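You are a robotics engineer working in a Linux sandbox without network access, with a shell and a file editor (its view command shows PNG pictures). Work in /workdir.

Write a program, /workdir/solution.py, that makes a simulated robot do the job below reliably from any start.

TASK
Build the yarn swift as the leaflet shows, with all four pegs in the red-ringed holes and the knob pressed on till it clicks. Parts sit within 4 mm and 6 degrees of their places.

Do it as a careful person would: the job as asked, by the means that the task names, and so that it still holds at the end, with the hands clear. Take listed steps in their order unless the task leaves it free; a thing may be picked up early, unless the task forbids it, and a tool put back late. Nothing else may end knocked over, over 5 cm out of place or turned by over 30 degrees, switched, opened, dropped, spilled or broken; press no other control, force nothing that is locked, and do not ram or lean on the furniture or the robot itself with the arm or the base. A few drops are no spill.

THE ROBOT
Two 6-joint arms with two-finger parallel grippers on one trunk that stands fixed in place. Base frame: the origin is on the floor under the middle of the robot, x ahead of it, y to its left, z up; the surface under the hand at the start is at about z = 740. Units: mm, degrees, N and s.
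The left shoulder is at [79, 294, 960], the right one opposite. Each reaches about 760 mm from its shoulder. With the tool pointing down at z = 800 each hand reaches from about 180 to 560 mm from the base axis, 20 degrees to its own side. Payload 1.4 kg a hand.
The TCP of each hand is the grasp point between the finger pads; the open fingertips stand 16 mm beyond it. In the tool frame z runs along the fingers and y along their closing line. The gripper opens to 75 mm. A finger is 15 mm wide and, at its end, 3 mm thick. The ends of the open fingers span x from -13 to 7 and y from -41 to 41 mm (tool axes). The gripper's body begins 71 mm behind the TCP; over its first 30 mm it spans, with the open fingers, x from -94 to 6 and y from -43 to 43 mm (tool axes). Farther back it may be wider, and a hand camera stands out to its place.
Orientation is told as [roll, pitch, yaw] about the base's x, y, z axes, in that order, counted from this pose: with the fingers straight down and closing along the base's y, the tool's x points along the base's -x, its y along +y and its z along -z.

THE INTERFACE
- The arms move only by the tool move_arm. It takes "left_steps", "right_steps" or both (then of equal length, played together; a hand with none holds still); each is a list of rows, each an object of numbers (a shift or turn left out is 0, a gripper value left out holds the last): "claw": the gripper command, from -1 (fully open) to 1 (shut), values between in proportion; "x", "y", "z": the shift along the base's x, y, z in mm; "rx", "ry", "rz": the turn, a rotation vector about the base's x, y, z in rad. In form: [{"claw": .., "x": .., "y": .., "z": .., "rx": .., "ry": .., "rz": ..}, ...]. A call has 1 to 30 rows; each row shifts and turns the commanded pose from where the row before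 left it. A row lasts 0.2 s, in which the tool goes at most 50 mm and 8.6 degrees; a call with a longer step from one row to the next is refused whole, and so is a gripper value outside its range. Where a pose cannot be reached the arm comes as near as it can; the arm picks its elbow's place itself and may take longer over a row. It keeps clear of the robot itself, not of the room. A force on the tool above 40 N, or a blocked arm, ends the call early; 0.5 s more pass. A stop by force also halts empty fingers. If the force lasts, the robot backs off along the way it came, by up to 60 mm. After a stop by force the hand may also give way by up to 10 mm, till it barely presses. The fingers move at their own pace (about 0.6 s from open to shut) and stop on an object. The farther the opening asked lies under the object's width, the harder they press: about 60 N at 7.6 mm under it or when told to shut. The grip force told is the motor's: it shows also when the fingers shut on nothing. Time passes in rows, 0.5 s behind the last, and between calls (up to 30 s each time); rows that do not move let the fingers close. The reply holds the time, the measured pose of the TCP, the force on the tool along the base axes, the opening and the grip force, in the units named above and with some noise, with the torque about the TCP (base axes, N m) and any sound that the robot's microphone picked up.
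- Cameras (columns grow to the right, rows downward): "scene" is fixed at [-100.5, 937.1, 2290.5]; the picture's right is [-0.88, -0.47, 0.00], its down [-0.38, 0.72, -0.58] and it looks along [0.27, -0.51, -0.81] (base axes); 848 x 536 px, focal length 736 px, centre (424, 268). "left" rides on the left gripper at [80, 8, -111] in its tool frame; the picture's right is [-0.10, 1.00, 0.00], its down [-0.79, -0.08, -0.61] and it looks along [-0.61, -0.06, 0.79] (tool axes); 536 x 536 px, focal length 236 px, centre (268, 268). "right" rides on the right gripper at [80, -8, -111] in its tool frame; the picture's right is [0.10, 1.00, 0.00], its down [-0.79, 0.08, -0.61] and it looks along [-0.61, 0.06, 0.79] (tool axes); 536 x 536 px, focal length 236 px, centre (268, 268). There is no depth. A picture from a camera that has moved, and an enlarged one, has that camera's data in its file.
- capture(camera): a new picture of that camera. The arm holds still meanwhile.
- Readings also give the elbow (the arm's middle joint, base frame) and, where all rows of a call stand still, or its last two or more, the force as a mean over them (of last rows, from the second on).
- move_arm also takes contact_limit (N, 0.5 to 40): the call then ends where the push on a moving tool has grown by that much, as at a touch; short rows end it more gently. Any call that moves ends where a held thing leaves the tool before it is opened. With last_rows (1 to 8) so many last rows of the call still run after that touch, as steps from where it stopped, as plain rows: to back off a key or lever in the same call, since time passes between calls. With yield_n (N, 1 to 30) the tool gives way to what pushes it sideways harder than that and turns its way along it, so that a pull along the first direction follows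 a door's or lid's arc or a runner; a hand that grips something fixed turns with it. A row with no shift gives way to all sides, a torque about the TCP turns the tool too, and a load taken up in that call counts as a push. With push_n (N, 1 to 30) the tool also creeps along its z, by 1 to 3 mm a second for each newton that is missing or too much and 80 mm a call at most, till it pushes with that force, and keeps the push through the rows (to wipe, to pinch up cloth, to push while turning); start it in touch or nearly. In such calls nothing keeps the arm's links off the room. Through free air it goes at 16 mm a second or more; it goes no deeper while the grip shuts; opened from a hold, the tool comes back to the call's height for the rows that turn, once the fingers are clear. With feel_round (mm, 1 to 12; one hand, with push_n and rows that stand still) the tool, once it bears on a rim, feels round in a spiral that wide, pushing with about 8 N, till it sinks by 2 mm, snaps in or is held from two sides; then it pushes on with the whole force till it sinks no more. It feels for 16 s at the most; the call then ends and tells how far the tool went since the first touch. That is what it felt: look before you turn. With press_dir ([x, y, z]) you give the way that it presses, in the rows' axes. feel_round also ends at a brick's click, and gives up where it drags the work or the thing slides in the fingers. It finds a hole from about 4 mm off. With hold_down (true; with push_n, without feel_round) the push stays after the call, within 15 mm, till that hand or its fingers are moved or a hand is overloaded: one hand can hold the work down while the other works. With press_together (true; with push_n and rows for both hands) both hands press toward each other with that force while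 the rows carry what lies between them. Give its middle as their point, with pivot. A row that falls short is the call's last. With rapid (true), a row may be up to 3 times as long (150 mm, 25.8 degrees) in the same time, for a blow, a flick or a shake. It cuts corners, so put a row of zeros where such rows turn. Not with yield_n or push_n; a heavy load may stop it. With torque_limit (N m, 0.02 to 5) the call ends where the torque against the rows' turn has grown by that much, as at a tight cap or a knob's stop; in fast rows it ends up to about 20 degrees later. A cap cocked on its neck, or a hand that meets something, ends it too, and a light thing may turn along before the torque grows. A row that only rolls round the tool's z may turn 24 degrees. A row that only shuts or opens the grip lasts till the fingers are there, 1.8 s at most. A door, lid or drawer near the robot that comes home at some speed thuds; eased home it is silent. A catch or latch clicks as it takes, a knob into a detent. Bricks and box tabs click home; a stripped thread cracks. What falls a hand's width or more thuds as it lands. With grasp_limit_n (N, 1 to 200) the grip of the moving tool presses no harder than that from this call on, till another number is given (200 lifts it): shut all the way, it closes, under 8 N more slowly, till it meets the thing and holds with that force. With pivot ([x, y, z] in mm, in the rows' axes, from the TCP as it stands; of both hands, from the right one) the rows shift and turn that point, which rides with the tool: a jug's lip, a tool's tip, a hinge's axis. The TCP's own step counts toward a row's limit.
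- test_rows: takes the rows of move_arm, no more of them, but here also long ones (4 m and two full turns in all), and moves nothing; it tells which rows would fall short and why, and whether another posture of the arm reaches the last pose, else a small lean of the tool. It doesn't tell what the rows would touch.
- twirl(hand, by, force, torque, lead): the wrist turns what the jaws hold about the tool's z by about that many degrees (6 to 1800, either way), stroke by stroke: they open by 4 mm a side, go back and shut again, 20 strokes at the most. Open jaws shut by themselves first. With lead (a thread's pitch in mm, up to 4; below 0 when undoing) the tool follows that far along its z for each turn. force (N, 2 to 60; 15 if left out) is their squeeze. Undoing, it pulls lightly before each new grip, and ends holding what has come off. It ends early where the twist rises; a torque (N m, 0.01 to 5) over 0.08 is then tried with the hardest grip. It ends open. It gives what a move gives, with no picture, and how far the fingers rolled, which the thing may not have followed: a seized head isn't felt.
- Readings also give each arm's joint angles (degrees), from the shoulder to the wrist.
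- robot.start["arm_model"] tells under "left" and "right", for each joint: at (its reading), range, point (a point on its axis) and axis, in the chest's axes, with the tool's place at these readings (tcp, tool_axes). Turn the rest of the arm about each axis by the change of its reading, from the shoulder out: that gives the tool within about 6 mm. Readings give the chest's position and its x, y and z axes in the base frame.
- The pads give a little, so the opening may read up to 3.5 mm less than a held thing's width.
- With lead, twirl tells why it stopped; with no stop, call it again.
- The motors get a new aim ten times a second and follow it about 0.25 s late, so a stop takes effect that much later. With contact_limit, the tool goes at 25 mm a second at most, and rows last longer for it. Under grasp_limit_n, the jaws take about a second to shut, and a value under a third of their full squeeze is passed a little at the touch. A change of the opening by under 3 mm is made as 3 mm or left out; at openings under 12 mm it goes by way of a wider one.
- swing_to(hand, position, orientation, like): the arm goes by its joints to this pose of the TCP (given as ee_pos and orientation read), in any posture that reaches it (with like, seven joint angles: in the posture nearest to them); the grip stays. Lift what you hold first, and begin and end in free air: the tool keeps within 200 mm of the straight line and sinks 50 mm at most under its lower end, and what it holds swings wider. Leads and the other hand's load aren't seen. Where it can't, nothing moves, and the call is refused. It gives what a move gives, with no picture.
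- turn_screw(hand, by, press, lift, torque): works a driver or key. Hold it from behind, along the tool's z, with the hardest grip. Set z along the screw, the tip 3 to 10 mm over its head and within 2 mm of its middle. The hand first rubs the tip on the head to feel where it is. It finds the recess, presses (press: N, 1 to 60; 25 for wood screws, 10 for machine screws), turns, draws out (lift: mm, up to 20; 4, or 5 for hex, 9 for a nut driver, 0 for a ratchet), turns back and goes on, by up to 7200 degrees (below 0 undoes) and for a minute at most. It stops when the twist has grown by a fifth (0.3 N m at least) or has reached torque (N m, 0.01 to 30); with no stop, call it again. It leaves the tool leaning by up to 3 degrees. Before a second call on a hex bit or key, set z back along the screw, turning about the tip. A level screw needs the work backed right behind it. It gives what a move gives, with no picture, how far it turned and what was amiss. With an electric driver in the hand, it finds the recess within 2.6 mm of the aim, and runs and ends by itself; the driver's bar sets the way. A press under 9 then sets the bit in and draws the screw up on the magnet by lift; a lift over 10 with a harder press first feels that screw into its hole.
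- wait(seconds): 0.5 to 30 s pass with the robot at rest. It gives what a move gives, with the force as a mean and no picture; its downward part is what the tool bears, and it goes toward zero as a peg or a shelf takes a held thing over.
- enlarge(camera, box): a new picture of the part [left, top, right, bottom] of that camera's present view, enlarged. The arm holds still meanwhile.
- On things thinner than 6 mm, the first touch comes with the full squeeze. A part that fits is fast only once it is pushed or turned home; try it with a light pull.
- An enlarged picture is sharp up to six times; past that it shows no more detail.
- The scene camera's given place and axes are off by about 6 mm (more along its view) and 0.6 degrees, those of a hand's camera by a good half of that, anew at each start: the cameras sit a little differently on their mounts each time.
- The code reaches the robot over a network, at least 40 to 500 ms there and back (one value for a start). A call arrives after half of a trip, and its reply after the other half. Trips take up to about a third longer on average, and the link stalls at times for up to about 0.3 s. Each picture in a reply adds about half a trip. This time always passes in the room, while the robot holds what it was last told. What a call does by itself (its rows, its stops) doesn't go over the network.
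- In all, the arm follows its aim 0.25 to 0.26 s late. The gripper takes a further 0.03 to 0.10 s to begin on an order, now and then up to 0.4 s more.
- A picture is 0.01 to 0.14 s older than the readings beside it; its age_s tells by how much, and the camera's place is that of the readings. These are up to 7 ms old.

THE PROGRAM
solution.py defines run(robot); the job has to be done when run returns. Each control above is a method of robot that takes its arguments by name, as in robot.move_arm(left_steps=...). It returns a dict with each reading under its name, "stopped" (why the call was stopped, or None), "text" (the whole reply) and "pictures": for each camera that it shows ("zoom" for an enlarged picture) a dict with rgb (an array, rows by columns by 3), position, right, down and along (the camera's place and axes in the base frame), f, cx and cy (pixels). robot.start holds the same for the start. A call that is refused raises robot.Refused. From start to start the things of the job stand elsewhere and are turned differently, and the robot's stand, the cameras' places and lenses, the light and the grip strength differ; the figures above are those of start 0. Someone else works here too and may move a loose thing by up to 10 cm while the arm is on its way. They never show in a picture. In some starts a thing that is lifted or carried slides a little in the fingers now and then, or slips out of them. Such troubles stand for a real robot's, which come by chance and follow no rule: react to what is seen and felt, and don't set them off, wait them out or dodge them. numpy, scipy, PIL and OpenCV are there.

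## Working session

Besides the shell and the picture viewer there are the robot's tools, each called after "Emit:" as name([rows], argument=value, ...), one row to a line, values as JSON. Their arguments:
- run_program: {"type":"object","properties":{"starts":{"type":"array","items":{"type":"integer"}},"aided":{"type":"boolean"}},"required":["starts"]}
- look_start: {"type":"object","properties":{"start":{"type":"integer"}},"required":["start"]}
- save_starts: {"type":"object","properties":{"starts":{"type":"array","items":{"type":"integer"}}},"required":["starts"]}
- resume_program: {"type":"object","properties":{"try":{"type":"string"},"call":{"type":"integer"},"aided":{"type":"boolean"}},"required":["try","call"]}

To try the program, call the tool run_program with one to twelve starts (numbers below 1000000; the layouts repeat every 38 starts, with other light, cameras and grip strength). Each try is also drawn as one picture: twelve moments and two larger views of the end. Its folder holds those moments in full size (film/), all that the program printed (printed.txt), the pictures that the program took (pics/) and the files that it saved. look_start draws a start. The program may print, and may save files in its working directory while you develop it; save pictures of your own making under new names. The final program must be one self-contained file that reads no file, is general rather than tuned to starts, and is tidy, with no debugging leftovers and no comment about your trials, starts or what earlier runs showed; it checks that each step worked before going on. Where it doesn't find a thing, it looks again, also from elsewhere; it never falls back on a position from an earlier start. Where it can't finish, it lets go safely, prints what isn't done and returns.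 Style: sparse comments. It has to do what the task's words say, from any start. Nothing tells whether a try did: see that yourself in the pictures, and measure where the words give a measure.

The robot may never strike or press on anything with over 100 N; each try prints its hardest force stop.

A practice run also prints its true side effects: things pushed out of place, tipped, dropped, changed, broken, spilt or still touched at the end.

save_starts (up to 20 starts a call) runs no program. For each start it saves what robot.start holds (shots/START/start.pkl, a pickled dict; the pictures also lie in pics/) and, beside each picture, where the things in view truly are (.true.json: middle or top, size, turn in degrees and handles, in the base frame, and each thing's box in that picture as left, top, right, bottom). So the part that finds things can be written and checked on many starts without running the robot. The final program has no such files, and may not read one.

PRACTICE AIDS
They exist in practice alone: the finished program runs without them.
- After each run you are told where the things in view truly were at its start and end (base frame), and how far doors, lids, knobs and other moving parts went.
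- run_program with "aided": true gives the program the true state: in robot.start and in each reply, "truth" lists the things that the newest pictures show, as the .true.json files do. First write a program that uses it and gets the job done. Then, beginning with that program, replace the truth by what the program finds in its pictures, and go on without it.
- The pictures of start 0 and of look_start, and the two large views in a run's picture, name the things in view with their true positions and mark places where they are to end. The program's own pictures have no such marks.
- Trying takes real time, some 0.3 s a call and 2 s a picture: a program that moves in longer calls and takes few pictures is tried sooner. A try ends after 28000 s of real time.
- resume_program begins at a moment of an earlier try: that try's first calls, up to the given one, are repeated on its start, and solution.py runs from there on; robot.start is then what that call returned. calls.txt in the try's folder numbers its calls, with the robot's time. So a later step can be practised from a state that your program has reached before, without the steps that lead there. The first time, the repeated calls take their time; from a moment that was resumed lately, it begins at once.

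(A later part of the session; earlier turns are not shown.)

```bash
cd /workdir && cp -r src src_030 && cat src/10_geom.py src/20_kin.py src/30_grid.py
```

```text
"""Builds the yarn swift. Lengths are mm in the frame of the board's printed grid, z = 0 on its top."""
import contextlib
import itertools

import cv2
import numpy as np
from scipy.spatial import ConvexHull
from scipy.spatial.transform import Rotation

HANDS = ('left', 'right')
DOWN = np.diag([-1., 1., -1.])
UP = np.array([0., 0., 1.])
DEG = np.pi / 180
norm = np.linalg.norm
inv = np.linalg.inv


class Failed(Exception):
    pass


def rot(v):
    v = np.asarray(v, float)
    a = norm(v, axis=-1)[..., None, None] + 1e-12
    K = np.zeros(v.shape + (3,))
    K[..., [2, 0, 1], [1, 2, 0]] = v
    K = (K - np.swapaxes(K, -1, -2)) / a
    return np.eye(3) + np.sin(a) * K + (1 - np.cos(a)) * (K @ K)


def rotvec(R):
    return Rotation.from_matrix(R).as_rotvec()


def rz(deg):
    return rot(np.multiply.outer(deg, UP) * DEG)


def pose(R=np.eye(3), p=(0, 0, 0)):
    R, p = np.asarray(R, float), np.asarray(p, float)
    M = np.zeros(np.broadcast_shapes(R.shape[:-2], p.shape[:-1]) + (4, 4))
    M[..., :3, :3], M[..., :3, 3], M[..., 3, 3] = R, p, 1
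    return M


def flat(x, y, z=0., yaw=0.):
    return pose(rz(yaw), (x, y, z))


def apply(M, X):
    X = np.asarray(X, float)
    if M.ndim == 2:
        return X @ M[:3, :3].T + M[:3, 3]
    return X @ np.swapaxes(M[..., :3, :3], -1, -2) + M[..., None, :3, 3]


def shifted(M, d):
    return pose(M[..., :3, :3], M[..., :3, 3] + d)


def nudged(M, x, about=None):
    about = M[:3, 3] if about is None else about
    R = rot(x[3:6])
    return pose(R @ M[:3, :3], R @ (M[:3, 3] - about) + about + x[:3])


def gap(A, B):
    """Shift and turn that take pose B to pose A."""
    return np.concatenate([A[..., :3, 3] - B[..., :3, 3],
                           rotvec(A[..., :3, :3] @ np.swapaxes(B[..., :3, :3], -1, -2))], -1)


def dot(a, b):
    return (a * b).sum(-1)


def unit(v):
    return v / (norm(v, axis=-1, keepdims=True) + 1e-12)


def orthonormal(R):
    u, _, v = np.linalg.svd(R)
    return u @ v


def wrap(a, period=360.):
    return (a + period / 2) % period - period / 2


def yaw_of(M):
    return np.arctan2(M[..., 1, 0], M[..., 0, 0]) / DEG


def tilt_of(M):
    return np.arccos(np.clip(M[2, 2], -1, 1)) / DEG


def fallen(M):
    return tilt_of(M) > 45


def heading(M):
    return np.arctan2(M[1, 2], M[0, 2]) / DEG


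def on_its_side(M, length, height):
    """The pose of a rod that lies along the x axis of M, with its middle over M's origin."""
    return M @ pose(rot([0, 90 * DEG, 0]), (-length / 2, 0, height / 2))


def levelled(M, z):
    if fallen(M):
        return on_its_side(flat(*M[:2, 3], z, heading(M)), 0, 0)
    return flat(*M[:2, 3], z, yaw_of(M))


JOINTS = [0, 1, 3, 4, 5, 6]
LEAST_BEND = 16 * DEG


class Chain:
    """An arm's nominal kinematics in the base frame."""

    def __init__(self, start, hand):
        m = start['arm_model'][hand]
        chest = np.array(start['chest position'])
        self.zero = np.array(m['at'])[JOINTS] * DEG
        self.low, self.high = np.array(m['range'])[JOINTS].T * DEG
        self.point = np.array(m['point'])[JOINTS] + chest
        self.axis = unit(np.array(m['axis'])[JOINTS])
        self.tool = pose(orthonormal(np.array(m['tool_axes']).T), np.array(m['tcp']) + chest)
        M, axes, P = self.frames(np.array([0, 0, 0, 0, np.pi / 2, 0]))
        wrist = P[4] + axes[4] * ((P[5] - P[4]) @ axes[4])
        self.wrist = apply(inv(M), wrist)
        self.links = np.diff([P[0] * [1, 1, 0], P[1], P[2], P[3], wrist], axis=0) @ [1, 0, 1j]
        self.mirror = -np.sign(self.axis[0, 2])
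        self.straight = np.angle(self.links[2] / self.links[1])
        self.least = np.maximum(self.low, np.where(np.arange(6) == 2, self.straight + LEAST_BEND, -9))

    def within(self, q, margin):
        return np.clip(q, self.least + margin * DEG, self.high - margin * DEG)

    def slack(self, q):
        """Degrees that are left before the arm is too nearly stretched, or the wrist too bent, to move smoothly."""
        return np.minimum((q[..., 2] - self.straight) / DEG - 23, (self.high[3] - q[..., 3]) / DEG - 3)

    def frames(self, q):
        R = rot(self.axis * (q - self.zero)[..., None])
        steps = pose(R, self.point - np.einsum('...ij,...j->...i', R, self.point))
        M = steps[..., 0, :, :]
        links = [M]
        for j in range(1, 6):
            M = M @ steps[..., j, :, :]
            links.append(M)
        links = np.stack(links, -3)
        axes = np.einsum('...ij,...j->...i', links[..., :3, :3], self.axis)
        points = np.einsum('...ij,...j->...i', links[..., :3, :3], self.point) + links[..., :3, 3]
        return M @ self.tool, axes, points

    def fk(self, q):
        return self.frames(q)[0]

    def jacobian(self, q):
        M, axes, points = self.frames(q)
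        return M, np.swapaxes(np.concatenate([np.cross(axes, M[..., None, :3, 3] - points), axes], -1), -1, -2)

    def ik(self, M):
        """The angles that reach pose M or come near it, and the degrees they have to spare (below 0: out of reach)."""
        x, z = M[..., :3, 0], M[..., :3, 2]
        W = M[..., :3, :3] @ self.wrist + M[..., :3, 3] - self.point[0] * [1, 1, 0]
        out = unit(W * [1, 1, 0])
        left = np.cross(UP, out)
        roll_axis = unit(np.cross(z, left))
        pitch = np.pi - np.arctan2(roll_axis[..., 2], dot(roll_axis, out))
        shoulder, upper, fore, hand = self.links
        span = dot(W, out) + 1j * W[..., 2] - shoulder - hand * np.exp(-1j * pitch)
        c = (abs(span) ** 2 - abs(upper) ** 2 - abs(fore) ** 2) / (2 * abs(upper * fore))
        elbow = self.straight + np.arccos(np.clip(c, -1, np.cos(LEAST_BEND)))
        lift = np.angle((upper + fore * np.exp(-1j * elbow)) / span)
        q = np.stack([-self.mirror * np.arctan2(out[..., 1], out[..., 0]), lift, elbow, pitch - lift - elbow,
                      np.arccos(np.clip(-self.mirror * dot(z, left), -1, 1)),
                      self.mirror * np.arctan2(dot(x, np.cross(z, roll_axis)), -dot(x, roll_axis))], -1)
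        spare = np.minimum(np.minimum(q - self.low, self.high - q).min(-1) / DEG, (np.cos(LEAST_BEND) - c) * 100)
        return q, spare

    def gravity(self, q):
        M, axes, P = self.frames(q)
        hand = M[..., :3, 3] + M[..., :3, :3] @ np.array([-40., 0, -105])
        masses = ((2, (P[..., 1, :] + P[..., 2, :]) / 2, 1.2), (3, (P[..., 2, :] + P[..., 3, :]) / 2, 1.),
                  (4, (P[..., 3, :] + P[..., 4, :]) / 2, .45), (5, P[..., 5, :], .4), (6, hand, .8))
        torque = np.zeros(q.shape)
        for n, x, kg in masses:
            torque[..., :n] -= (axes * np.cross(x[..., None, :] - P, UP)).sum(-1)[..., :n] * kg * 9.81e-3
        return torque


def nominal_mount(hand):
    s = 1 if hand == 'left' else -1
    axes = [[-.0978 * s, .9952, 0], [-.7869, -.0774 * s, -.6123], [-.6093, -.0599 * s, .7906]]
    return pose(orthonormal(np.array(axes).T), (80, 8 * s, -111))


class Calibration:
    """Learns from the hand cameras where the board lies and how the links differ from the motors' readings."""
    # per arm: joint offsets, camera turn and shift, flex under weight, play by direction, play by weight, arm's shift
    MEAN = np.r_[np.zeros(12), 0, .05, .04, .3, .1, 0, -.13, -.05, -.02, -.02, -.07, -.03, 0, 0, 0, .14, .16, 0, 2, 0, 0]
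    SPREAD = np.r_[.5, .5, .5, 4, 2, 3, [.3] * 3, 3, 3, 5, .01, .02, .05, .15, .4, .01, [.04] * 6,
                   .01, .05, .05, .1, .15, .05, 2.5, 1.5, 1.5]
    MIDWAY = np.array([0, 35, 85, 60, 90, 0]) * DEG

    def __init__(self, chains, board):
        self.chains, self.guess = chains, board
        self.mean = np.r_[np.zeros(6), self.MEAN, self.MEAN]
        self.spread = np.r_[40, 40, 3, .15, .15, 2, self.SPREAD, self.SPREAD]
        self.x = self.mean.copy()
        self.views = {h: [] for h in HANDS}
        self.midway = {h: (chains[h].gravity(self.MIDWAY), chains[h].jacobian(self.MIDWAY)[1][:3]) for h in HANDS}

    def own(self, hand):
        return 6 + len(self.MEAN) * HANDS.index(hand) + np.arange(len(self.MEAN))

    def board(self, x=None):
        x = self.x if x is None else x
        return self.guess @ pose(rot(x[..., 3:6] * DEG), x[..., :3])

    def bend(self, hand, torque, way, x=None):
        a = (self.x if x is None else x)[..., self.own(hand)]
        return (a[..., :6] + a[..., 12:18] * torque + a[..., 18:24] * way + a[..., 24:30] * np.tanh(torque / .1)) * DEG

    def shift(self, hand, x=None):
        """The readings are offset so that, however the links are bent, the fingertips are about right in mid-reach."""
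        torque, J = self.midway[hand]
        return (self.x if x is None else x)[..., self.own(hand)[30:]] - self.bend(hand, torque, 0, x) @ J.T

    def mount(self, hand, x=None):
        a = (self.x if x is None else x)[..., self.own(hand)]
        return nominal_mount(hand) @ pose(rot(a[..., 6:9] * DEG), a[..., 9:12])

    def camera(self, hand, q, way, torque=None, x=None):
        chain = self.chains[hand]
        torque = chain.gravity(q) if torque is None else torque
        M = shifted(chain.fk(q + self.bend(hand, torque, way, x)), self.shift(hand, x))
        return inv(self.board(x)) @ M @ self.mount(hand, x)

    def links(self, hand, camera, shift=0):
        """The true angles between the links for this pose of the camera, and the degrees they have to spare."""
        return self.chains[hand].ik(shifted(self.board() @ camera @ inv(self.mount(hand)), -shift))

    def motors(self, hand, camera, way):
        chain = self.chains[hand]
        link, spare = self.links(hand, camera, self.shift(hand))
        q = link - self.bend(hand, chain.gravity(link), way)
        return q, np.minimum(spare, np.minimum(q - chain.low, chain.high - q).min(-1) / DEG)

    def recentre(self, hand, middle):
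        """Takes this point of the grid, as the hand has seen it so far, for the origin."""
        self.views[hand] = [(q, way, torque, shifted(C, -middle), L) for q, way, torque, C, L in self.views[hand]]
        if not all(self.views.values()):
            self.guess, self.x[:6] = self.board() @ flat(*middle), 0
        self.solve(8)

    def learn(self, hand, q, way, C, info):
        noise = inv(info) + np.diag(np.r_[.4, .4, .3, [.08 * DEG] * 3] ** 2)
        views = self.views[hand]
        views[:] = [v for v in views if np.abs(v[0] - q).max() > 2 * DEG][-45:]
        views.append((q, way.copy(), self.chains[hand].gravity(q), C, np.linalg.cholesky(inv(noise)).T))
        self.solve(3 if len(views) < 6 else 1)

    def solve(self, rounds):
        for _ in range(rounds):
            H = np.diag(self.spread ** -2.)
            g = (self.mean - self.x) / self.spread ** 2
            for h in HANDS:
                if not self.views[h]:
                    continue
                qs, ways, torques, Cs, Ls = map(np.array, zip(*self.views[h]))
                free = np.r_[np.arange(6), self.own(h)]
                xs = np.vstack([self.x, self.x + 1e-3 * np.eye(len(self.x))[free]])[:, None]
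                E = self.camera(h, qs, ways, torques, xs)
                r = np.einsum('nij,knj->kni', Ls, gap(E.reshape(-1, 4, 4), np.tile(Cs, (len(E), 1, 1))).reshape(len(E), -1, 6))
                w = 1 / np.sqrt(1 + (r[0] ** 2).sum(1, keepdims=True) / 40) if len(qs) > 5 else 1
                J = ((r[1:] - r[0]) * w).reshape(len(free), -1) / 1e-3
                H[np.ix_(free, free)] += J @ J.T
                g[free] -= J @ (r[0] * w).ravel()
            self.x = self.x + np.linalg.solve(H, g)


GRID_LINE = np.array([25., 0.])
GRID_RIPPLE = np.array([[0, 0, 0], [-.31, .31, 0]])  # the print's lines lie a little off their even pitch
BOARD_HALF = np.array([185., 480.])


def blue_mask(rgb):
    r, g, b = np.moveaxis(rgb.astype('f4') + 4, -1, 0)
    return (b > 1.27 * r) & (g > 1.07 * r) & (b > 1.08 * g) & (b < 1.75 * g)


def sample(image, uv):
    p = (uv.reshape(-1, 2) - .5).astype('f4')
    n = len(p)
    p = np.vstack([p, np.zeros((256 - n % 256, 2), 'f4')]).reshape(-1, 256, 2)
    out = cv2.remap(image, p[..., 0], p[..., 1], cv2.INTER_LINEAR, borderMode=cv2.BORDER_REPLICATE)
    return out.reshape((-1,) + image.shape[2:])[:n].reshape(uv.shape[:-1] + image.shape[2:])


class View:
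    """A picture with its camera's pose C in the board's frame."""

    def __init__(self, picture, C, camera):
        self.picture, self.rgb, self.f, self.C, self.camera = picture, picture['rgb'], picture['f'], C, camera
        self.centre = np.array([picture['cx'], picture['cy']])
        self.size = np.array(self.rgb.shape[1::-1])
        self.info = self.tones = None
        self.screens = []

    def project(self, X):
        c = (np.asarray(X, float) - self.C[:3, 3]) @ self.C[:3, :3]
        return c[..., :2] / np.maximum(c[..., 2:], 1) * self.f + self.centre

    def depth(self, X):
        return (X - self.C[:3, 3]) @ self.C[:3, 2]

    def rays(self, uv):
        return np.concatenate([(uv - self.centre) / self.f, np.ones(uv.shape[:-1] + (1,))], -1)

    def on_plane(self, uv, z=0.):
        w = self.rays(uv) @ self.C[:3, :3].T
        t = (z - self.C[2, 3]) / np.minimum(w[..., 2:], -1e-3)
        return self.C[:3, 3] + w * t

    def inside(self, uv, margin=0):
        return ((uv > margin) & (uv < self.size - margin)).all(-1)

    def line_points(self):
        """Points on thin light lines in blue surroundings, with their normals and contrast."""
        s = float(np.clip(.35 * self.f * max(.5, -self.C[2, 2]) / self.C[2, 3], 1, 3))
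        g = cv2.GaussianBlur(np.log(self.rgb[..., :2].astype('f4').mean(-1) + 8), (0, 0), s)
        gx, gy, xx, yy, xy = [cv2.Sobel(g, -1, i, j, scale=k) for i, j, k in
                              ((1, 0, 1 / 8), (0, 1, 1 / 8), (2, 0, 1 / 4), (0, 2, 1 / 4), (1, 1, 1 / 4))]
        sxx, syy, sxy = [cv2.GaussianBlur(m, (0, 0), .7 * s) for m in (xx, yy, xy)]
        angle = np.arctan2(-2 * sxy, syy - sxx) / 2
        nx, ny = np.cos(angle), np.sin(angle)
        curve = xx * nx * nx + 2 * xy * nx * ny + yy * ny * ny
        t = -(gx * nx + gy * ny) / np.minimum(curve, -1e-9)
        blue = blue_mask(cv2.GaussianBlur(self.rgb, (0, 0), 1.5 * s))
        noise = 1.48 * np.median(np.abs(curve[blue])) if blue.any() else 1
        ok = blue & (np.abs(t) < .55) & (-curve > max(2.2 * noise, .004 / s ** 2))
        n = np.c_[nx[ok], ny[ok]]
        uv = np.argwhere(ok)[:, ::-1] + .5 + n * t[ok][:, None]
        d, blue = 3 * s + .5, blue.astype('f4')
        left, right = sample(g, uv + n * d), sample(g, uv - n * d)
        height = sample(g, uv) - np.maximum(left, right)
        good = ((sample(blue, uv + n * (d + 1)) > .9) & (sample(blue, uv - n * (d + 1)) > .9) & (height > .01)
                & (np.abs(left - right) < height + .01) & self.inside(uv, d))
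        return uv[good], n[good], height[good]

    def locate(self, wide=False):
        """Corrects the camera's pose by the grid lines; tells whether that worked."""
        uv, n, height = self.line_points()
        X = self.on_plane(uv)
        run = np.abs(self.on_plane(uv + n[:, ::-1] * [-1, 1]) - X)[:, :2]
        keep = (run.min(1) < .45 * run.max(1)) & (self.depth(X) < max(600, 2.2 * self.C[2, 3]))
        if keep.sum() < 60:
            return False
        rays, axis = self.rays(uv[keep]), run.argmin(1)[keep]
        strength = np.minimum(height[keep] / np.median(height[keep]), 1.5)
        C = self.coarse_pose(rays, axis, strength) if wide else self.C.copy()
        prior = np.diag([.02] * 3 + [300.] * 3) if wide else np.diag([.3] * 3 + [2e4] * 3)
        first, each = C.copy(), np.arange(len(rays))
        for scale in [8, 8, 5, 5] * wide + [4, 3, 2, 2, 1, 1, .6, .4, .3, .3, .3]:
            w = rays @ C[:3, :3].T
            t = -C[2, 3] / np.minimum(w[:, 2], -1e-3)
            lever = w * t[:, None]
            place = C[axis, 3] + lever[each, axis] - GRID_LINE[axis]
            line = np.round(place / 50).astype(int)
            r = place - 50 * line - GRID_RIPPLE[axis, line % 3]
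            G = np.eye(3)[axis]
            G[:, 2] = t * w[each, axis] / C[2, 3]
            J = np.c_[G, np.cross(lever, G)]
            sigma = np.hypot(.3 * norm(G, axis=1) * t / self.f, .04)
            weight = strength / (1 + (r / np.maximum(scale, 1.5 * sigma)) ** 2) ** 2 / sigma ** 2 / 8
            H = J.T @ (J * weight[:, None]) + prior
            C = nudged(C, -np.linalg.solve(H, J.T @ (weight * r) + prior @ gap(C, first)))
        on_line = np.abs(r) < np.maximum(.4, 2.5 * sigma)
        if on_line.mean() < .45 or min(on_line[axis == k].sum() for k in (0, 1)) < 25:
            return False
        self.C, self.info = C, H
        return True

    def coarse_pose(self, rays, axis, strength):
        pick = np.linspace(0, len(rays) - 1, 700).astype(int)
        rays, axis, strength, C = rays[pick], axis[pick], strength[pick], self.C
        steps = np.arange(-7.5, 8, 2.5) * DEG * min(1, 400 / C[2, 3])
        Rs = rot(np.stack(np.meshgrid(steps, steps, steps), -1).reshape(-1, 3)) @ C[:3, :3]
        w = np.einsum('kij,nj->kni', Rs, rays)
        slope = np.where(axis == 0, w[..., 0], w[..., 1]) / np.maximum(-w[..., 2], .05)
        best = None
        for z in C[2, 3] + np.arange(-14, 15, 7):
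            waves = np.exp(2j * np.pi * slope * z / 50) * strength
            sums = np.stack([waves[:, axis == k].sum(1) for k in (0, 1)], 1)
            k = np.abs(sums).sum(1).argmax()
            if best is None or np.abs(sums[k]).sum() > np.abs(best[0]).sum():
                best = sums[k], Rs[k], z
        xy = C[:2, 3] + wrap(GRID_LINE - np.angle(best[0]) * 25 / np.pi - C[:2, 3], 50)
        return pose(best[1], np.r_[xy, best[2]])
```

```bash
cd /workdir && cat src/40_shapes.py src/45_find.py
```

```text
def box(low, high):
    """A convex solid as rows (normal, offset) with normal . x <= offset inside."""
    return np.c_[np.r_[np.eye(3), -np.eye(3)], np.r_[high, np.negative(low)]]


def hull(points):
    return np.unique(np.round(ConvexHull(points).equations, 4), axis=0) * [1, 1, 1, -1]


def placed(solid, M):
    n = solid[:, :3] @ M[:3, :3].T
    return np.c_[n, solid[:, 3] + n @ M[:3, 3]]


def circle(n):
    a = (np.arange(n) + .5) * 2 * np.pi / n
    return np.c_[np.cos(a), np.sin(a), np.zeros(n)]


def hidden(X, eye, solids, grow):
    out = np.zeros(len(X), bool)
    for solid in solids:
        room = solid[:, 3] + grow - solid[:, :3] @ eye
        rate = (X - eye) @ solid[:, :3].T
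        t = room / np.where(np.abs(rate) < 1e-9, 1e-9, rate)
        out |= np.where(rate < 0, t, 0).max(1) < np.where(rate < 0, 1, np.minimum(t, 1)).min(1)
    return out


class Shape:
    """Edges to be seen and convex solids, in a frame at the middle of the underside."""

    def __init__(self, colour, weight=0., lines=(), circles=(), profile=(), solids=()):
        self.colour, self.weight, self.lines, self.circles = colour, weight, np.array(lines, float), list(circles)
        self.profile, self.solids = np.array(profile, float), list(solids)
        for (r0, z0, _), (r1, z1, _) in zip(self.profile[:-1], self.profile[1:]):
            if z1 > z0:
                self.solids.append(hull(np.r_[circle(20) * r0 + UP * z0, circle(20) * r1 + UP * z1]))
        if len(self.profile):
            r, z = self.profile[:, :2].max(0)
            self.size = np.array([2 * r, 2 * r, z])
        else:
            self.size = np.round(np.ptp(self.lines.reshape(-1, 3), axis=0))
        self.round = len(self.profile) > 0

    def contour(self, eye, step):
        """Points on the edges and on the outline seen from eye, with their directions."""
        pieces = []

        def line(a, b):
            n = max(1, int(norm(b - a) / step))
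            pieces.append((a + (b - a) * (np.arange(n)[:, None] + .5) / n, np.tile(unit(b - a), (n, 1))))

        for a, b in self.lines:
            line(a, b)
        for x, z, r in self.circles:
            e = circle(max(10, int(2 * np.pi * r / step)))
            pieces.append((e * r + [x, 0, z], np.cross(UP, e)))
        slopes = unit(np.diff(self.profile[:, :2], axis=0)[:, ::-1] * [1, -1]) if self.round else ()
        for i in range(1, len(slopes)):
            r, z, crease = self.profile[i]
            e = circle(max(10, int(2 * np.pi * r / step)))
            X = e * r + UP * z
            below, above = [((e * nr + UP * nz) * (eye - X)).sum(1) > 0 for nr, nz in slopes[i - 1:i + 1]]
            shown = (below != above) | (below & (crease > 0))
            pieces.append((X[shown], np.cross(UP, e)[shown]))
        for (nr, nz), (r0, z0, _), (r1, z1, _) in zip(slopes, self.profile[:-1], self.profile[1:]):
            c = (nr * r0 - nz * (eye[2] - z0)) / (nr * norm(eye[:2]) + 1e-9)
            for s in (1, -1):
                if abs(c) < 1 and z1 > z0:
                    a = np.arctan2(eye[1], eye[0]) + s * np.arccos(c)
                    e = np.array([np.cos(a), np.sin(a), 0])
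                    line(e * r0 + UP * z0, e * r1 + UP * z1)
        X, D = [np.concatenate(p) for p in zip(*pieces)]
        seen = ~hidden(X, eye, self.solids, -.12)
        return X[seen], D[seen]


WOOD_WEIGHT = 5.9e-6  # N per cubic mm


def bar(colour, length, width, height, notch=0., up=True, circles=()):
    a, b, n, h = length / 2 - .1, width / 2 - .06, notch / 2, height
    low, mid, top = .2, h / 2 - .2, h - .2
    side = [(-a, low), (a, low), (a, top)] + [(n, top), (n, mid), (-n, mid), (-n, top)] * (notch > 0) + [(-a, top)]
    side = [(x, z if up else h - z) for x, z in side]
    lines = [((x, -b, z), (x, b, z)) for x, z in side]
    lines += [((x, y, z), (u, y, w)) for y in (-b, b) for (x, z), (u, w) in zip(side, side[1:] + side[:1])]
    solids = [box((-a, -b, low), (-n, b, top)), box((n, -b, low), (a, b, top)),
              box((-a, -b, low if up else h - mid), (a, b, mid if up else top))]
    return Shape(colour, length * width * height * WOOD_WEIGHT, lines, circles, solids=solids)


def turned(colour, weight, profile, bore=0.):
    top = profile[-1][1]
    return Shape(colour, weight, circles=[(0, top, bore / 2)] * (bore > 0), profile=[(0, 0, 0), *profile, (0, top, 0)])


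RED_HOLE = 155.
RINGS = [(s * x, z, r) for s in (1, -1) for x in (110, RED_HOLE, 200) for z, r in ((18.2, 12.3), (18.2, 6.4), (17.9, 4.9))]
PEGS = ('peg 1', 'peg 2', 'peg 3', 'peg 4')
SHAPES = {
    'lower foot': bar('dark', 240, 40, 24, 41, True, [(0, 11.8, 6.3)]),
    'upper foot': bar('dark', 240, 40, 24, 41, False, [(0, 23.9, 6.4)]),
    'lower arm': bar('light', 440, 32, 18, 33, True, [(0, 8.8, 6.4)] + RINGS),
    'upper arm': bar('light', 440, 32, 18, 33, False, [(0, 17.9, 6.45)] + RINGS),
    'block': bar('light', 250, 50, 20),
    'riser': turned('light', .2, [(21, 0, 1), (21, 9, 1), (16, 14, 1), (16, 24, 1), (19, 27, 1), (19, 30, 1)], 12.4),
    'ring': turned('brass', .6, [(17.7, 0, 1), (17.7, 7.1, 1), (17.5, 8.05, 0)], 12.55),
    'knob': turned('red', .1, [(11, 0, 0), (14, 3, 0), (14, 14, 0), (11, 20, 1), (1, 22, 0)]),
    'spindle': turned('grey', .75, [(4.8, 0, 0), (6, 1.5, 0), (6, 77, 0), (5.4, 78, 1), (4, 78, 0), (4, 87.2, 0), (2.9, 88.9, 1)]),
    'peg': turned('dark', .1, [(3.5, 0, 0), (4.6, 1.5, 0), (4.6, 13, 0), (8.1, 13, 0), (8.1, 16, 0), (6.65, 30, 0), (6.65, 80, 0),
                           (8.85, 96, 0), (7.05, 102, 1), (1, 104, 0)]),
}
SHAPES.update({name: SHAPES['peg'] for name in PEGS})
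# A spindle that lies mirrors the board in its flanks, so that from afar only the band between them shows.
GLEAM = turned('grey', 0, SHAPES['spindle'].profile[1:-1] * [.7, 1, 1])


def edge_candidates(view, uv, normal, reach):
    """Offsets and strengths of the three clearest edges along each normal."""
    if view.tones is None:
        view.tones = cv2.GaussianBlur((view.rgb.astype('f4') + 20) ** 2.2, (0, 0), .7)
    offsets = np.arange(-reach - 2, reach + 3)
    along = normal[:, ::-1] * [-1, 1]
    points = uv[:, None] + offsets[:, None] * normal[:, None]
    tones = np.mean([sample(view.tones, points + k * along[:, None]) for k in (-1.5, 0, 1.5)], 0)
    slope = (tones[:, 2:] - tones[:, :-2]) / 2
    g = norm(slope, axis=-1)
    a, b, c = g[:, :-2], g[:, 1:-1], g[:, 2:]
    ratio = slope[:, 1:-1] / tones[:, 2:-2] / 2.2
    strength = np.sqrt(ratio.mean(-1) ** 2 + 3 * ratio.var(-1))
    peak = np.where((b > a) & (b >= c), strength, 0)
    where = offsets[2:-2] + np.clip((a - c) / np.minimum(2 * (a - 2 * b + c), -1e-6), -.5, .5)
    best = np.argsort(-peak, 1)[:, :3]
    return np.take_along_axis(where, best, 1), np.take_along_axis(peak, best, 1)


class Fit:
    """A fitted pose. Its support is the share of the edges that were seen, lengthwise and crosswise ones counting alike."""

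    def __init__(self, M, marks):
        self.M, self.marks = M, marks
        weight, lengthwise = [np.concatenate([[]] + [m[key] for m in marks]) for key in ('weight', 'lengthwise')]
        groups = [g for g in (weight[lengthwise > 0], weight[lengthwise == 0]) if len(g) >= 12]
        self.count, self.support = len(weight), np.mean([g.mean() for g in groups] or [0])

    def at_middle(self):
        weights = [m['weight'][(np.abs(m['X'][:, 0]) < 24) & ~m['lengthwise']] for m in self.marks]
        return np.concatenate([[0]] + weights).mean()


def best_fit(fits):
    return max(fits, key=lambda found: found.support)


def fit(shape, M, spread, views, others=(), reach=4.):
    """The pose near M at which the shape's edges match the views. spread: mm and degrees, or an information matrix."""
    prior = np.diag((np.array(spread) * ([1] * 3 + [DEG] * 3)) ** -2.) if np.ndim(spread) == 1 else spread
    if shape.round:
        prior = prior + 1e5 * np.outer(*[np.r_[0, 0, 0, M[:3, 2]]] * 2)
    first = M
    for width in (reach, max(reach / 2.5, .8), .5):
        marks = []
        for view in views:
            eye = view.C[:3, 3]
            per_mm = view.f / max(60, np.sort(view.depth(apply(M, shape.size * [[.3, 0, 1], [0, 0, .5], [-.3, 0, 1]])))[0])
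            X, D = shape.contour(apply(inv(M), eye), max(4 / per_mm, shape.size.max() / 250))
            P = apply(M, X)
            uv = view.project(P)
            run = view.project(P + D @ M[:3, :3].T) - uv
            ok = view.inside(uv, 4) & (view.depth(P) > 40) & (norm(run, axis=1) > .25 * view.f / view.depth(P))
            ok[ok] = ~(hidden(P[ok], eye, others, -.2) | hidden(P[ok], eye, view.screens, .8))
            if ok.sum() < 4:
                continue
            normal = unit(run[ok])[:, ::-1] * [1, -1]
            soft = max(width * per_mm, 2.5)
            where, strength = edge_candidates(view, uv[ok], normal, int(1.3 * soft + 1))
            marks.append(dict(view=view, X=X[ok], uv=uv[ok], normal=normal, where=where, soft=soft,
                              lengthwise=(np.abs(D[ok, 0]) > .7) & (not shape.round),
                              trust=strength ** 2 / (strength ** 2 + .03 ** 2) * (1 + np.minimum(strength, .2) * 5) / 2))
        for anneal in (.6, .45, .35, .3, .3):
            H, g = prior.copy(), prior @ gap(M, first)
            for m in marks:
                view, P = m['view'], apply(M, m['X'])
                uv, n = view.project(P), m['normal']
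                r = ((uv - m['uv']) * n).sum(1)[:, None] - m['where']
                w = m['trust'] * np.exp(-r ** 2 / (2 * (anneal * m['soft']) ** 2))
                total = w.sum(1) + 1e-9
                m['miss'], m['weight'] = (w * r).sum(1) / total, total / (total + .15)
                G = np.c_[n * view.f, -((uv - view.centre) * n).sum(1)] / view.depth(P)[:, None] @ view.C[:3, :3].T
                J = np.c_[G, np.cross(P - M[:3, 3], G)]
                weight = m['weight'] / (.3 * m['soft']) ** 2 / 4
                H += J.T @ (J * weight[:, None])
                g += J.T @ (weight * m['miss'])
            M = nudged(M, -np.linalg.solve(H, g))
    return Fit(M, marks)



# log red/green, log blue/green and log brightness, all against the board's, and their spreads
COLOURS = {'board': ((0, 0, 0), (.1, .08, .5)), 'grey': ((.33, -.32, .2), (.06, .06, 1)),
           'dark': ((.57, -.48, -.35), (.09, .08, .28)), 'light': ((.55, -.64, .25), (.07, .08, .28)),
           'brass': ((.58, -1.2, .15), (.1, .2, .45)), 'red': ((1.2, -.17, -.45), (.25, .13, .45))}
TWINS = {'lower foot': 'upper foot', 'upper foot': 'lower foot', 'lower arm': 'upper arm', 'upper arm': 'lower arm'}
CELL = 3.
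CELLS = np.stack(np.meshgrid(np.arange(-420, 421, CELL), np.arange(-750, 751, CELL), 0., indexing='ij'), -1)[:, :, 0]
TABLE_Z = -6.
LEVEL = np.array([2, 2, .12, .1, .1, 2.])
FREE = np.array([2, 2, 2, 3, 3, 2.])


def ground(xy):
    return np.where((np.abs(xy[..., :2]) < BOARD_HALF).all(-1), 0., TABLE_Z)


def colour_shares(rgb):
    tones = np.log(cv2.GaussianBlur(rgb.astype('f4'), (0, 0), 1) + 6)
    r, g, b = np.moveaxis(tones - np.median(tones[blue_mask(rgb)], 0), -1, 0)
    traits = np.stack([r - g, b - g, g], -1)
    likely = np.stack([(1 + (((traits - mean) / spread) ** 2).sum(-1) / 6) ** -4.5 for mean, spread in COLOURS.values()], -1)
    shares = likely / (likely.sum(-1, keepdims=True) + 1e-4)
    return dict(zip(COLOURS, np.moveaxis(shares, -1, 0).astype('f4')))


def outside(size, X):
    """How far points in a part's frame lie outside its footprint."""
    if size[0] == size[1]:
        return norm(X[..., :2], axis=-1) - size[0] / 2
    return (np.abs(X[..., :2]) - size[:2] / 2).max(-1)


def aslant(shape, found, views, others):
    """A fit that lets the part lean on the board's edge or on another part, if that is clearly better than found."""
    leans = np.r_[np.zeros((1, 3)), circle(6) * 10 / shape.size[[1, 0, 2]]]
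    best = best_fit(fit(shape, found.M @ pose(rot(lean), UP * 2), [4, 4, 4, 8, 8, 2], views, others) for lean in leans)
    return best if best.support > max(found.support + .05, .6) else found


def lying_fit(shape, middle, views, others):
    """The best fit of a rod whose axis is roughly the x axis of middle, either way round."""
    starts = [on_its_side(middle @ flat(x, y, 0, turn + end), shape.size[2], 0)
              for x in (-2, 2) for y in (-2, 0, 2) for turn in (-3, 3) for end in (0, 180)]
    return best_fit(fit(shape, M, LEVEL * [2, 2, 1, 1, 1, 2], views, others, 2.3) for M in starts)


class Survey:
    """Finds things by their colours in maps made from several views, and makes sure of them by their edges."""

    def __init__(self, views, walls=()):
        self.views, self.shares, self.open = views, [colour_shares(view.rgb) for view in views], []
        for view in views:
            uv = np.stack(np.meshgrid(*[np.arange(2., n, 4) for n in view.size]), -1)
            covered = hidden(view.on_plane(uv).reshape(-1, 3), view.C[:3, 3], view.screens + list(walls), 2)
            self.open.append(cv2.resize(1 - covered.reshape(uv.shape[:2]).astype('f4'), tuple(view.size)))

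    def map(self, mix, z):
        """From -1 to 1: how far all views agree on this mix of colours at height z; 0 where none sees it."""
        X, total, weights = CELLS + UP * z, 0, 1e-6
        for view, shares, clear in zip(self.views, self.shares, self.open):
            uv, depth = view.project(X), view.depth(X)
            weight = (view.inside(uv, 2) & (depth > 60) & (sample(clear, uv) > .9)) * (300 / norm(X - view.C[:3, 3], axis=-1)) ** 3
            total = total + weight * np.log(sample(sum(shares[c] * k for c, k in mix.items()), uv) + .15)
            weights = weights + weight
        return ((np.exp(total / weights) - .65) * 2 * np.minimum(weights / .1, 1)).astype('f4')

    def board_middle(self):
        evidence = self.map({'board': 1}, 0) - self.map({'grey': 1}, 0)
        middles = [np.array([x, y, 0.]) for x in range(-150, 151, 50) for y in range(-250, 251, 50)]
        return max(middles, key=lambda m: evidence[outside(2 * BOARD_HALF, CELLS - m) < 0].sum())

    def candidates(self, colour, size, things, count):
        mix = {colour: 1, **{'dark': {'light': .6, 'grey': .6}, 'light': {'dark': .5, 'grey': .3}}.get(colour, {})}
        evidence = self.map(mix, min(size[2], 18) if colour == 'red' else size[2])
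        if colour == 'grey':
            evidence = cv2.morphologyEx(evidence, cv2.MORPH_TOPHAT, np.ones((7, 7))) - 1
        for name, M in things.items():
            if M[2, 3] < size[2] + 8:
                evidence[outside(SHAPES[name].size, apply(inv(M), CELLS)) < 3] = -.5
        steps = np.arange(-size[0] // 2 // CELL - 5, size[0] // 2 // CELL + 6) * CELL
        patch = np.stack(np.meshgrid(steps - steps.mean(), steps - steps.mean(), 0., indexing='ij'), -1)[:, :, 0]
        best, turns = np.full(evidence.shape, -9.), np.zeros(evidence.shape)
        for turn in [0] if size[0] == size[1] else np.arange(0, 180, 900 / size[0]):
            d = outside(size, patch @ rz(turn))
            body, rim = d < -1, (d > 2) & (d < 12)
            score = cv2.filter2D(evidence, -1, (body / body.sum() - .6 * rim / rim.sum()).astype('f4'), borderType=cv2.BORDER_CONSTANT)
            turns[score > best], best = turn, np.maximum(best, score)
        beyond = outside(2 * BOARD_HALF, CELLS)
        best = np.where(beyond > (-8 if colour == 'grey' else 100), -9, best - np.clip(beyond / 100, 0, .7))
        for _ in range(count):
            k = np.unravel_index(best.argmax(), best.shape)
            if best[k] < .1:
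                return
            M = flat(*CELLS[k][:2], ground(CELLS[k]), turns[k])
            yield M
            best[outside(size, apply(inv(M), CELLS)) < 4] = -9

    def settled(self, name, M, others):
        """The best fit near M of a part that lies flat or, over the board's edge, aslant."""
        shape = SHAPES[name]
        starts = [M] + [M @ flat(d, 0) for d in (-9, 9) if not shape.round]
        found = best_fit(fit(shape, start, LEVEL * [3, 3, 1, 1, 1, 1], self.views, others, 5) for start in starts)
        if found.support > .25 and (outside(2 * BOARD_HALF, M[:3, 3]) > -15 or found.support < .6):
            return aslant(shape, found, self.views, others)
        return found

    def find_rod(self, name, things):
        """The pose of a spindle or peg that lies or stands loose, or None."""
        shape, fits = SHAPES[name], []
        width, _, length = shape.size
        others = [placed(s, M) for n, M in things.items() for s in SHAPES[n].solids]
        for M in self.candidates(shape.colour, np.array([length, width, width * .7]), things, 2):
            fits.append(lying_fit(GLEAM if name == 'spindle' else shape, shifted(M, UP * width / 2), self.views, others))
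        rods = {n: M for n, M in things.items() if SHAPES[n].size[2] > 50}
        for floor in (0, 22):
            for M in self.candidates(shape.colour, np.array([width, width, length + floor - 3]), rods, 4):
                starts = [shifted(M, d + UP * floor) for d in np.r_[np.zeros((1, 3)), circle(5) * 4]]
                fits.append(best_fit(fit(shape, start, [3, 3, 2, 1, 1, 1], self.views, others, 3) for start in starts))
        for found in fits:
            dbg('rod ' + name, None, at=found.M[:3, 3], tilt=tilt_of(found.M), sup=found.support, count=found.count)
        return max(((found.support, found.M) for found in fits if found.count > 100 and found.support > .53),
                   key=lambda pair: pair[0], default=(0, None))[1]

    def find(self, name, things):
        """The part's pose among the other things, or None."""
        shape, best = SHAPES[name], (.42, None)
        others = [placed(s, M) for n, M in things.items() for s in SHAPES[n].solids]
        for M in self.candidates(shape.colour, shape.size, things, 3 + 2 * shape.round):
            found = self.settled(name, M, others)
            score = found.support
            if name in TWINS and TWINS[name] not in things and score > best[0]:
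                twin = fit(SHAPES[TWINS[name]], found.M, LEVEL, self.views, others, 2)
                dbg('twin', None, own=found.at_middle(), twin=twin.at_middle(), score=0)
                score -= 3 * max(twin.at_middle() - found.at_middle(), 0)
            dbg('candidate ' + name, None, at=found.M[:3, 3], yaw=yaw_of(found.M), sup=found.support, score=score)
            if score > best[0] and found.count > 30:
                best = score, found.M
            if shape.round and best[0] > .7:
                break
        return best[1]
```

```bash
cd /workdir && cat src/50_arm.py
```

```text
STICK = np.array([.33, 1.35, .92, .75, .6, .62]) * DEG
STICK_PER_NM = np.array([0, .075, 0, 0, 0, 0]) * DEG
RUN_UP = np.array([0, 0, 0, 3.4, 1.7, 1.7]) * DEG
STIFFNESS = np.array([80e3, 80e3, 80e3, 10e3, 10e3, 10e3])
PLAY = .12 * DEG
FINGER = np.array([[4.9, .2, 15.7], [-6.1, -.2, 13.6], [6.1, 2.5, 15.2], [6.2, 7.5, -12.5], [6.3, 20, -42.6],
                   [-30.4, .7, -13.7]])
FINGER_EDGES = [(0, 1), (0, 2), (2, 3), (3, 4), (1, 5)]
FINGER_HULLS = [[(5, 0, 16), (-5.5, 0, 16), (5, 2.6, 16), (-5.5, 2.6, 16), (6, 8, -12), (-29, 8, -12), (6, 0, -12),
                 (-29, 0, -12)],
                [(6, 8, -12), (-29, 8, -12), (6, 0, -12), (-29, 0, -12), (6, 1, -66), (6, 27, -58), (6, 27, -71),
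                 (-94, 1, -66), (-94, 27, -66), (-55, 1, -36)]]


def on_both_fingers(points, opening):
    return np.array([np.multiply(points, [1, s, 1]) + [0, s * opening / 2, 0] for s in (1, -1)])


def picture_pose(picture):
    return pose(orthonormal(np.array([picture[k] for k in ('right', 'down', 'along')]).T), picture['position'])


def tool_pose(p, yaw=0., lean=0.):
    """Fingers down at p, turned by yaw and leaning ahead by lean."""
    return pose(rz(yaw) @ rot(np.multiply.outer(lean, [0, -DEG, 0])) @ DOWN, p)


def blend(A, B, s):
    d = gap(B, A) * np.asarray(s, float)[:, None]
    return pose(rot(d[:, 3:]) @ A[:3, :3], A[:3, 3] + d[:, :3])


class Arm:
    def __init__(self, rig, hand):
        self.rig, self.hand, self.cal, self.chain = rig, hand, rig.cal, rig.cal.chains[hand]
        self.side, self.eye = 1 if hand == 'left' else -1, nominal_mount(hand)
        self.q, self.way = self.chain.zero, np.zeros(6)
        self.fix, self.fixed_at = np.zeros(6), self.q
        self.read(rig.robot.start)
        self.aim = self.q.copy()
        self.bias, self.stick = np.zeros(6), STICK.copy()
        self.trail, self.nudges = STICK.copy(), np.zeros(6)
        self.holds, self.grip, self.shunned = None, None, []

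    def read(self, reply):
        h = self.hand
        R = Rotation.from_euler('xyz', reply[h + '_orientation'], degrees=True).as_matrix() @ DOWN
        told = np.array(reply[h + '_joint angles'])[JOINTS] * DEG
        M, J = self.chain.jacobian(told)
        w = np.r_[[1 / .1] * 3, [1 / (.05 * DEG)] * 3] ** 2
        e = gap(pose(R, reply[h + '_ee_pos']), M)
        q = told + np.linalg.solve(J.T @ (J * w[:, None]) + np.eye(6) / (.04 * DEG) ** 2, J.T @ (w * e))
        self.way = np.clip(self.way + (q - self.q) / PLAY, -1, 1)
        self.q, self.opening = q, reply[h + '_opening']

    def correction(self, q):
        return self.fix * np.exp(-(np.abs(q - self.fixed_at).max(-1, keepdims=True) / (20 * DEG)) ** 2)

    def camera(self, q=None):
        q = self.q if q is None else q
        return self.cal.camera(self.hand, q + self.correction(q), self.way)

    def tool(self, q=None):
        return self.camera(q) @ inv(self.eye)

    def joints(self, M):
        """Motor angles that put the tool at M."""
        q = self.cal.motors(self.hand, M @ self.eye, self.way)[0]
        return self.chain.within(q - self.correction(q), 1.5)

    def links(self, q=None):
        return self.cal.links(self.hand, self.camera(q))[0]

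    def leeway(self, M):
        """For the tool at M: the links' angles, and the least spare and slack that they and the motors have."""
        links, spare = self.cal.links(self.hand, M @ self.eye)
        motors, left = self.cal.motors(self.hand, M @ self.eye, self.way)
        return links, np.minimum(spare, left), np.minimum(self.chain.slack(links), self.chain.slack(motors))

    def shoulder(self):
        return apply(inv(self.cal.board()), self.chain.point[0])

    def lever(self, point):
        """How the joints shift a point that rides with the tool, and how they turn it."""
        board = self.cal.board()
        _, axes, points = self.chain.frames(self.links())
        axes, points = axes @ board[:3, :3], apply(inv(board), points)
        return np.r_[np.cross(axes, point - points).T, axes.T]

    def send(self, aims, claw=None, **options):
        aims = self.chain.within(np.array(aims), .4)
        poses, rows = self.chain.fk(np.vstack([self.aim, aims])), []
        for d in gap(poses[1:], poses[:-1]):
            n = int(max(norm(d[:3]) / 48, norm(d[3:]) / .145)) + 1
            rows += [dict(zip(('x', 'y', 'z', 'rx', 'ry', 'rz'), (d / n).tolist()))] * n
        if claw is not None:
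            rows = [dict(row, claw=float(np.clip(1 - claw / 37.5, -1, 1))) for row in rows]
        self.aim = aims[-1]
        for i in range(0, len(rows), 30):
            reply = self.rig.call('move_arm', **{self.hand + '_steps': rows[i:i + 30]}, **options)
            if reply['stopped'] or 'out of reach' in reply['text']:
                self.aim = self.q
                raise Failed(f'the {self.hand} arm stopped short: {reply["stopped"] or "out of reach"}')
        return reply

    def rest(self):
        """Takes the strain off the joints by an absolute command, since a long sum of rows drifts."""
        self.bias = self.bias / 2
        aim = self.chain.within(self.q + self.lead(0), .4)
        M = self.chain.fk(aim)
        angles = Rotation.from_matrix(M[:3, :3] @ DOWN).as_euler('xyz', degrees=True)
        before = self.q
        try:
            self.rig.call('swing_to', hand=self.hand, position=M[:3, 3].tolist(), orientation=angles.tolist(),
                          like=np.insert(aim / DEG, 2, 0).tolist())
            self.aim = aim
        except self.rig.robot.Refused as e:
            dbg('!! refused', None, e=str(e))
            self.send([aim])
        dbg('rest', None, moved=(self.q - before) / DEG, bias=self.bias / DEG, stick=self.stick / DEG)

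    def lead(self, way, q=None):
        """How far the command has to run ahead of joints that move this way, against friction and the load."""
        q, sag = self.q if q is None else q, 0
        if self.holds:
            M, axes, points = self.chain.frames(q)
            sag = np.cross(axes, (M @ self.grip)[:3, 3] - points)[:, 2] * SHAPES[self.holds].weight / STIFFNESS
        return self.bias + way * (self.stick + STICK_PER_NM * (self.chain.gravity(q) - 11.5)) + sag

    def learn(self, way, before):
        """Learns the friction from where the joints that were to slide came to rest."""
        sign = np.round(way)
        slid = (self.q - before) * sign > .1 * DEG
        miss = np.where(slid, self.aim - self.q - self.lead(way), sign * .25 * DEG) * (sign != 0)
        self.bias = np.clip(self.bias + .35 * miss, -DEG, DEG)
        self.stick = np.clip(self.stick + .12 * miss * sign, .6 * STICK, 1.5 * STICK)

    def follow(self, qs, speed, claw=None, free=True):
        """Runs along a path of joint angles, easing in and out."""
        qs = np.vstack([self.q, qs])
        poses = self.chain.fk(qs)
        d = gap(poses[1:], poses[:-1])
        bend = self.links(qs)[:, 2] - self.chain.straight
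        elbow = np.abs(np.diff(bend)) / np.sin(np.minimum(bend[1:], np.pi / 2))
        run = np.r_[0, np.cumsum(np.max([norm(d[:, :3], axis=1), 300 * norm(d[:, 3:], axis=1), speed * 1.6 * elbow], 0) + 1e-6)]
        t = np.linspace(0, 1, int(1.35 * run[-1] / (speed / 5)) + 3)
        s = run[-1] * (t - .35 * np.sin(2 * np.pi * t) / (2 * np.pi))
        qs = np.stack([np.interp(s, run, column) for column in qs.T], 1)
        way, aims = np.zeros(6), []
        for k in range(1, len(qs)):
            step = qs[min(k + 1, len(qs) - 1)] - qs[max(k - 2, 0)]
            way = np.clip(way + step / (.25 * DEG), -1, 1)
            aims.append(qs[k] + self.lead(way, qs[k]))
        self.send(aims + aims[-1:], claw)
        late = qs[-min(4, len(qs))]
        if free:
            self.learn(np.where(np.abs(qs[-1] - late) > .7 * DEG, way, 0), late)
        if run[-1] > 100:
            self.trail, self.nudges = (self.trail + self.stick) / 2, np.zeros(6)

    def eased(self, poses, slack):
        """Motor angles for the poses, with the tool leaning outward as far as it takes to keep this slack."""
        outward = unit((poses[-1, :3, 3] - self.shoulder()) * [1, 1, 0])
        leans = rot(np.outer(np.arange(0, 40, 1.5) * DEG, np.cross(outward, UP)))
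        leaned = pose(leans @ poses[:, None, :3, :3], poses[:, None, :3, 3])
        return self.joints(leaned[np.arange(len(poses)), (self.leeway(leaned)[2].T >= slack).argmax(0)])

    def line(self, start, goal, slack=0.):
        n = int(norm(gap(goal, start) * [1, 1, 1, 300, 300, 300]) / 12) + 2
        first = self.leeway(start)[2] - .1
        return self.eased(blend(start, goal, np.linspace(0, 1, n)), np.minimum(first + np.arange(n) * slack / 4, slack))

    def move(self, *goals, speed=90, free=True):
        self.follow(np.concatenate([self.line(a, b)[1:] for a, b in zip((self.tool(),) + goals, goals)]), speed, None, free)

    def slide(self, change, moving, run_up=.45, free=True):
        """Turns the chosen joints by change; small turns stick, so they are made with a run-up."""
        way, rest = np.sign(change) * moving, self.q + self.lead(0)
        back = np.where(np.abs(change) < .35 * DEG, run_up * DEG, 0) * np.abs(way)
        first = self.q - way * back + self.lead(np.where(back > 0, -way, .7 * way))
        last = np.where(moving, self.q + change + self.lead(way), rest)
        before = self.q - way * back
        self.send([first] * (1 + back.any()) + [(first + last) / 2, last, last])
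        if free:
            self.learn(way, before)

    def nudge(self, change, moving):
        """Turns wrist joints by a little, always from the same side so that they come to rest alike."""
        rest, goal = self.q + self.lead(0), self.q + change
        last = rest + change + self.trail
        run_up = RUN_UP * self.rig.random.uniform(.85, 1.3, 6)
        self.send([np.where(moving, last - run_up * back, rest) for back in (1, 1, .5, 0, 0, .3)])
        self.bias = np.clip(self.bias - np.where(moving, 0, self.q - goal + change), -DEG, DEG)
        self.nudges += moving
        self.trail += moving * np.clip(goal - self.q, -.5 * DEG, .5 * DEG) / (.3 + np.clip(self.nudges, 1, 3))

    def strain(self, point, force):
        """How far the command has to run ahead of the joints to push with this force at the point."""
        return force @ self.lever(point)[:3] / STIFFNESS

    def rub(self, M, point, way, distance, force):
        """Bears towards the tool pose M and meanwhile pushes the point along way, to overcome force and go on by distance."""
        bearing, push = self.joints(M), self.strain(point, way)
        push *= force + distance / (way @ self.lever(point)[:3] @ push)
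        on = np.clip((bearing - self.q + push * [0, 0, 0, 1, 1, 0]) / (.25 * DEG), -1, 1)
        ramp = np.r_[0, 0, np.linspace(.15, 1, 9), 1, 1]
        self.send([bearing + push * s + self.lead(on) for s in ramp])

    def relax(self):
        self.send(np.linspace(self.aim, self.q + self.lead(0), 4)[1:])

    def settle(self, M, within=1.5, tries=3):
        """Brings all joints near their angles for M."""
        for _ in range(tries):
            change = self.joints(M) - self.q
            moving = np.abs(change) * np.maximum(norm(self.lever(M[:3, 3])[:3], axis=0), 170) > within
            if not moving.any():
                break
            self.slide(change, moving)

    def claw(self, opening):
        return self.send([self.aim], opening)

    def screens(self, camera):
        T = camera @ inv(self.eye)
        solids = [hull(P) for points in FINGER_HULLS for P in on_both_fingers(points, self.opening)]
        return [placed(solid, T) for solid in solids + [box((-96, -48, -250), (12, 48, -68))]]

    def held(self):
        return self.tool() @ self.grip

    def look(self, at=None, span=None):
        """A picture, enlarged to span mm round the point at, and placed by the board's grid."""
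        view = self.rig.picture(self.hand, self.camera(), at, span)
        placed_view, first = view, len(self.cal.views[self.hand]) < 3
        if not view.locate(first) and at is not None:
            placed_view = self.rig.picture(self.hand, self.camera())
            placed_view.locate(first)
        if placed_view.info is not None:
            view.C, view.info = placed_view.C, placed_view.info
            self.cal.learn(self.hand, self.q, self.way, view.C, view.info)
            self.fix, self.fixed_at = self.cal.motors(self.hand, view.C, self.way)[0] - self.q, self.q
        view.screens = self.screens(view.C)
        return view

    def find_fingers(self, views):
        """Measures where the camera sits on the hand, from pictures that show the fingers."""
        fingers = Shape('grey', lines=on_both_fingers(FINGER, self.opening)[:, FINGER_EDGES].reshape(-1, 2, 3))
        own = [View(view.picture, self.cal.mount(self.hand), self.hand) for view in views]
        starts = [flat(0, 0, 0)] + [flat(*d) for d in np.r_[np.eye(3), -np.eye(3)] * 4]
        best = best_fit(fit(fingers, M, [4, 4, 5, .35, .35, .35], own) for M in starts)
        self.eye = inv(best.M) @ self.cal.mount(self.hand)
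        dbg('fingers', None, support=best.support, off=best.M[:3, 3])
        for view in views:
            view.screens = self.screens(view.C)


class Rig:
    def __init__(self, robot, board):
        self.robot, self.random = robot, np.random.default_rng(0)
        self.cal = Calibration({h: Chain(robot.start, h) for h in HANDS}, board)
        self.arms = {h: Arm(self, h) for h in HANDS}

    def call(self, name, **arguments):
        reply = getattr(self.robot, name)(**arguments)
        for arm in self.arms.values():
            if arm.hand + '_ee_pos' in reply:
                arm.read(reply)
        return reply

    def picture(self, camera, C, at=None, span=None):
        whole = View(self.robot.start['pictures'][camera], C, camera)
        rows = whole.size[1]
        half = rows if at is None else max(rows / 12, span / 2 * whole.f / max(whole.depth(np.asarray(at)), 1))
        if half > .45 * rows:
            return View(self.call('capture', camera=camera)['pictures'][camera], C, camera)
        half = np.round(half * whole.size / rows)
        mid = np.round(np.clip(whole.project(at), half, whole.size - half))
        frame = [int(b) for b in np.r_[mid - half, mid + half]]
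        return View(self.call('enlarge', camera=camera, box=frame)['pictures']['zoom'], C, camera)
```

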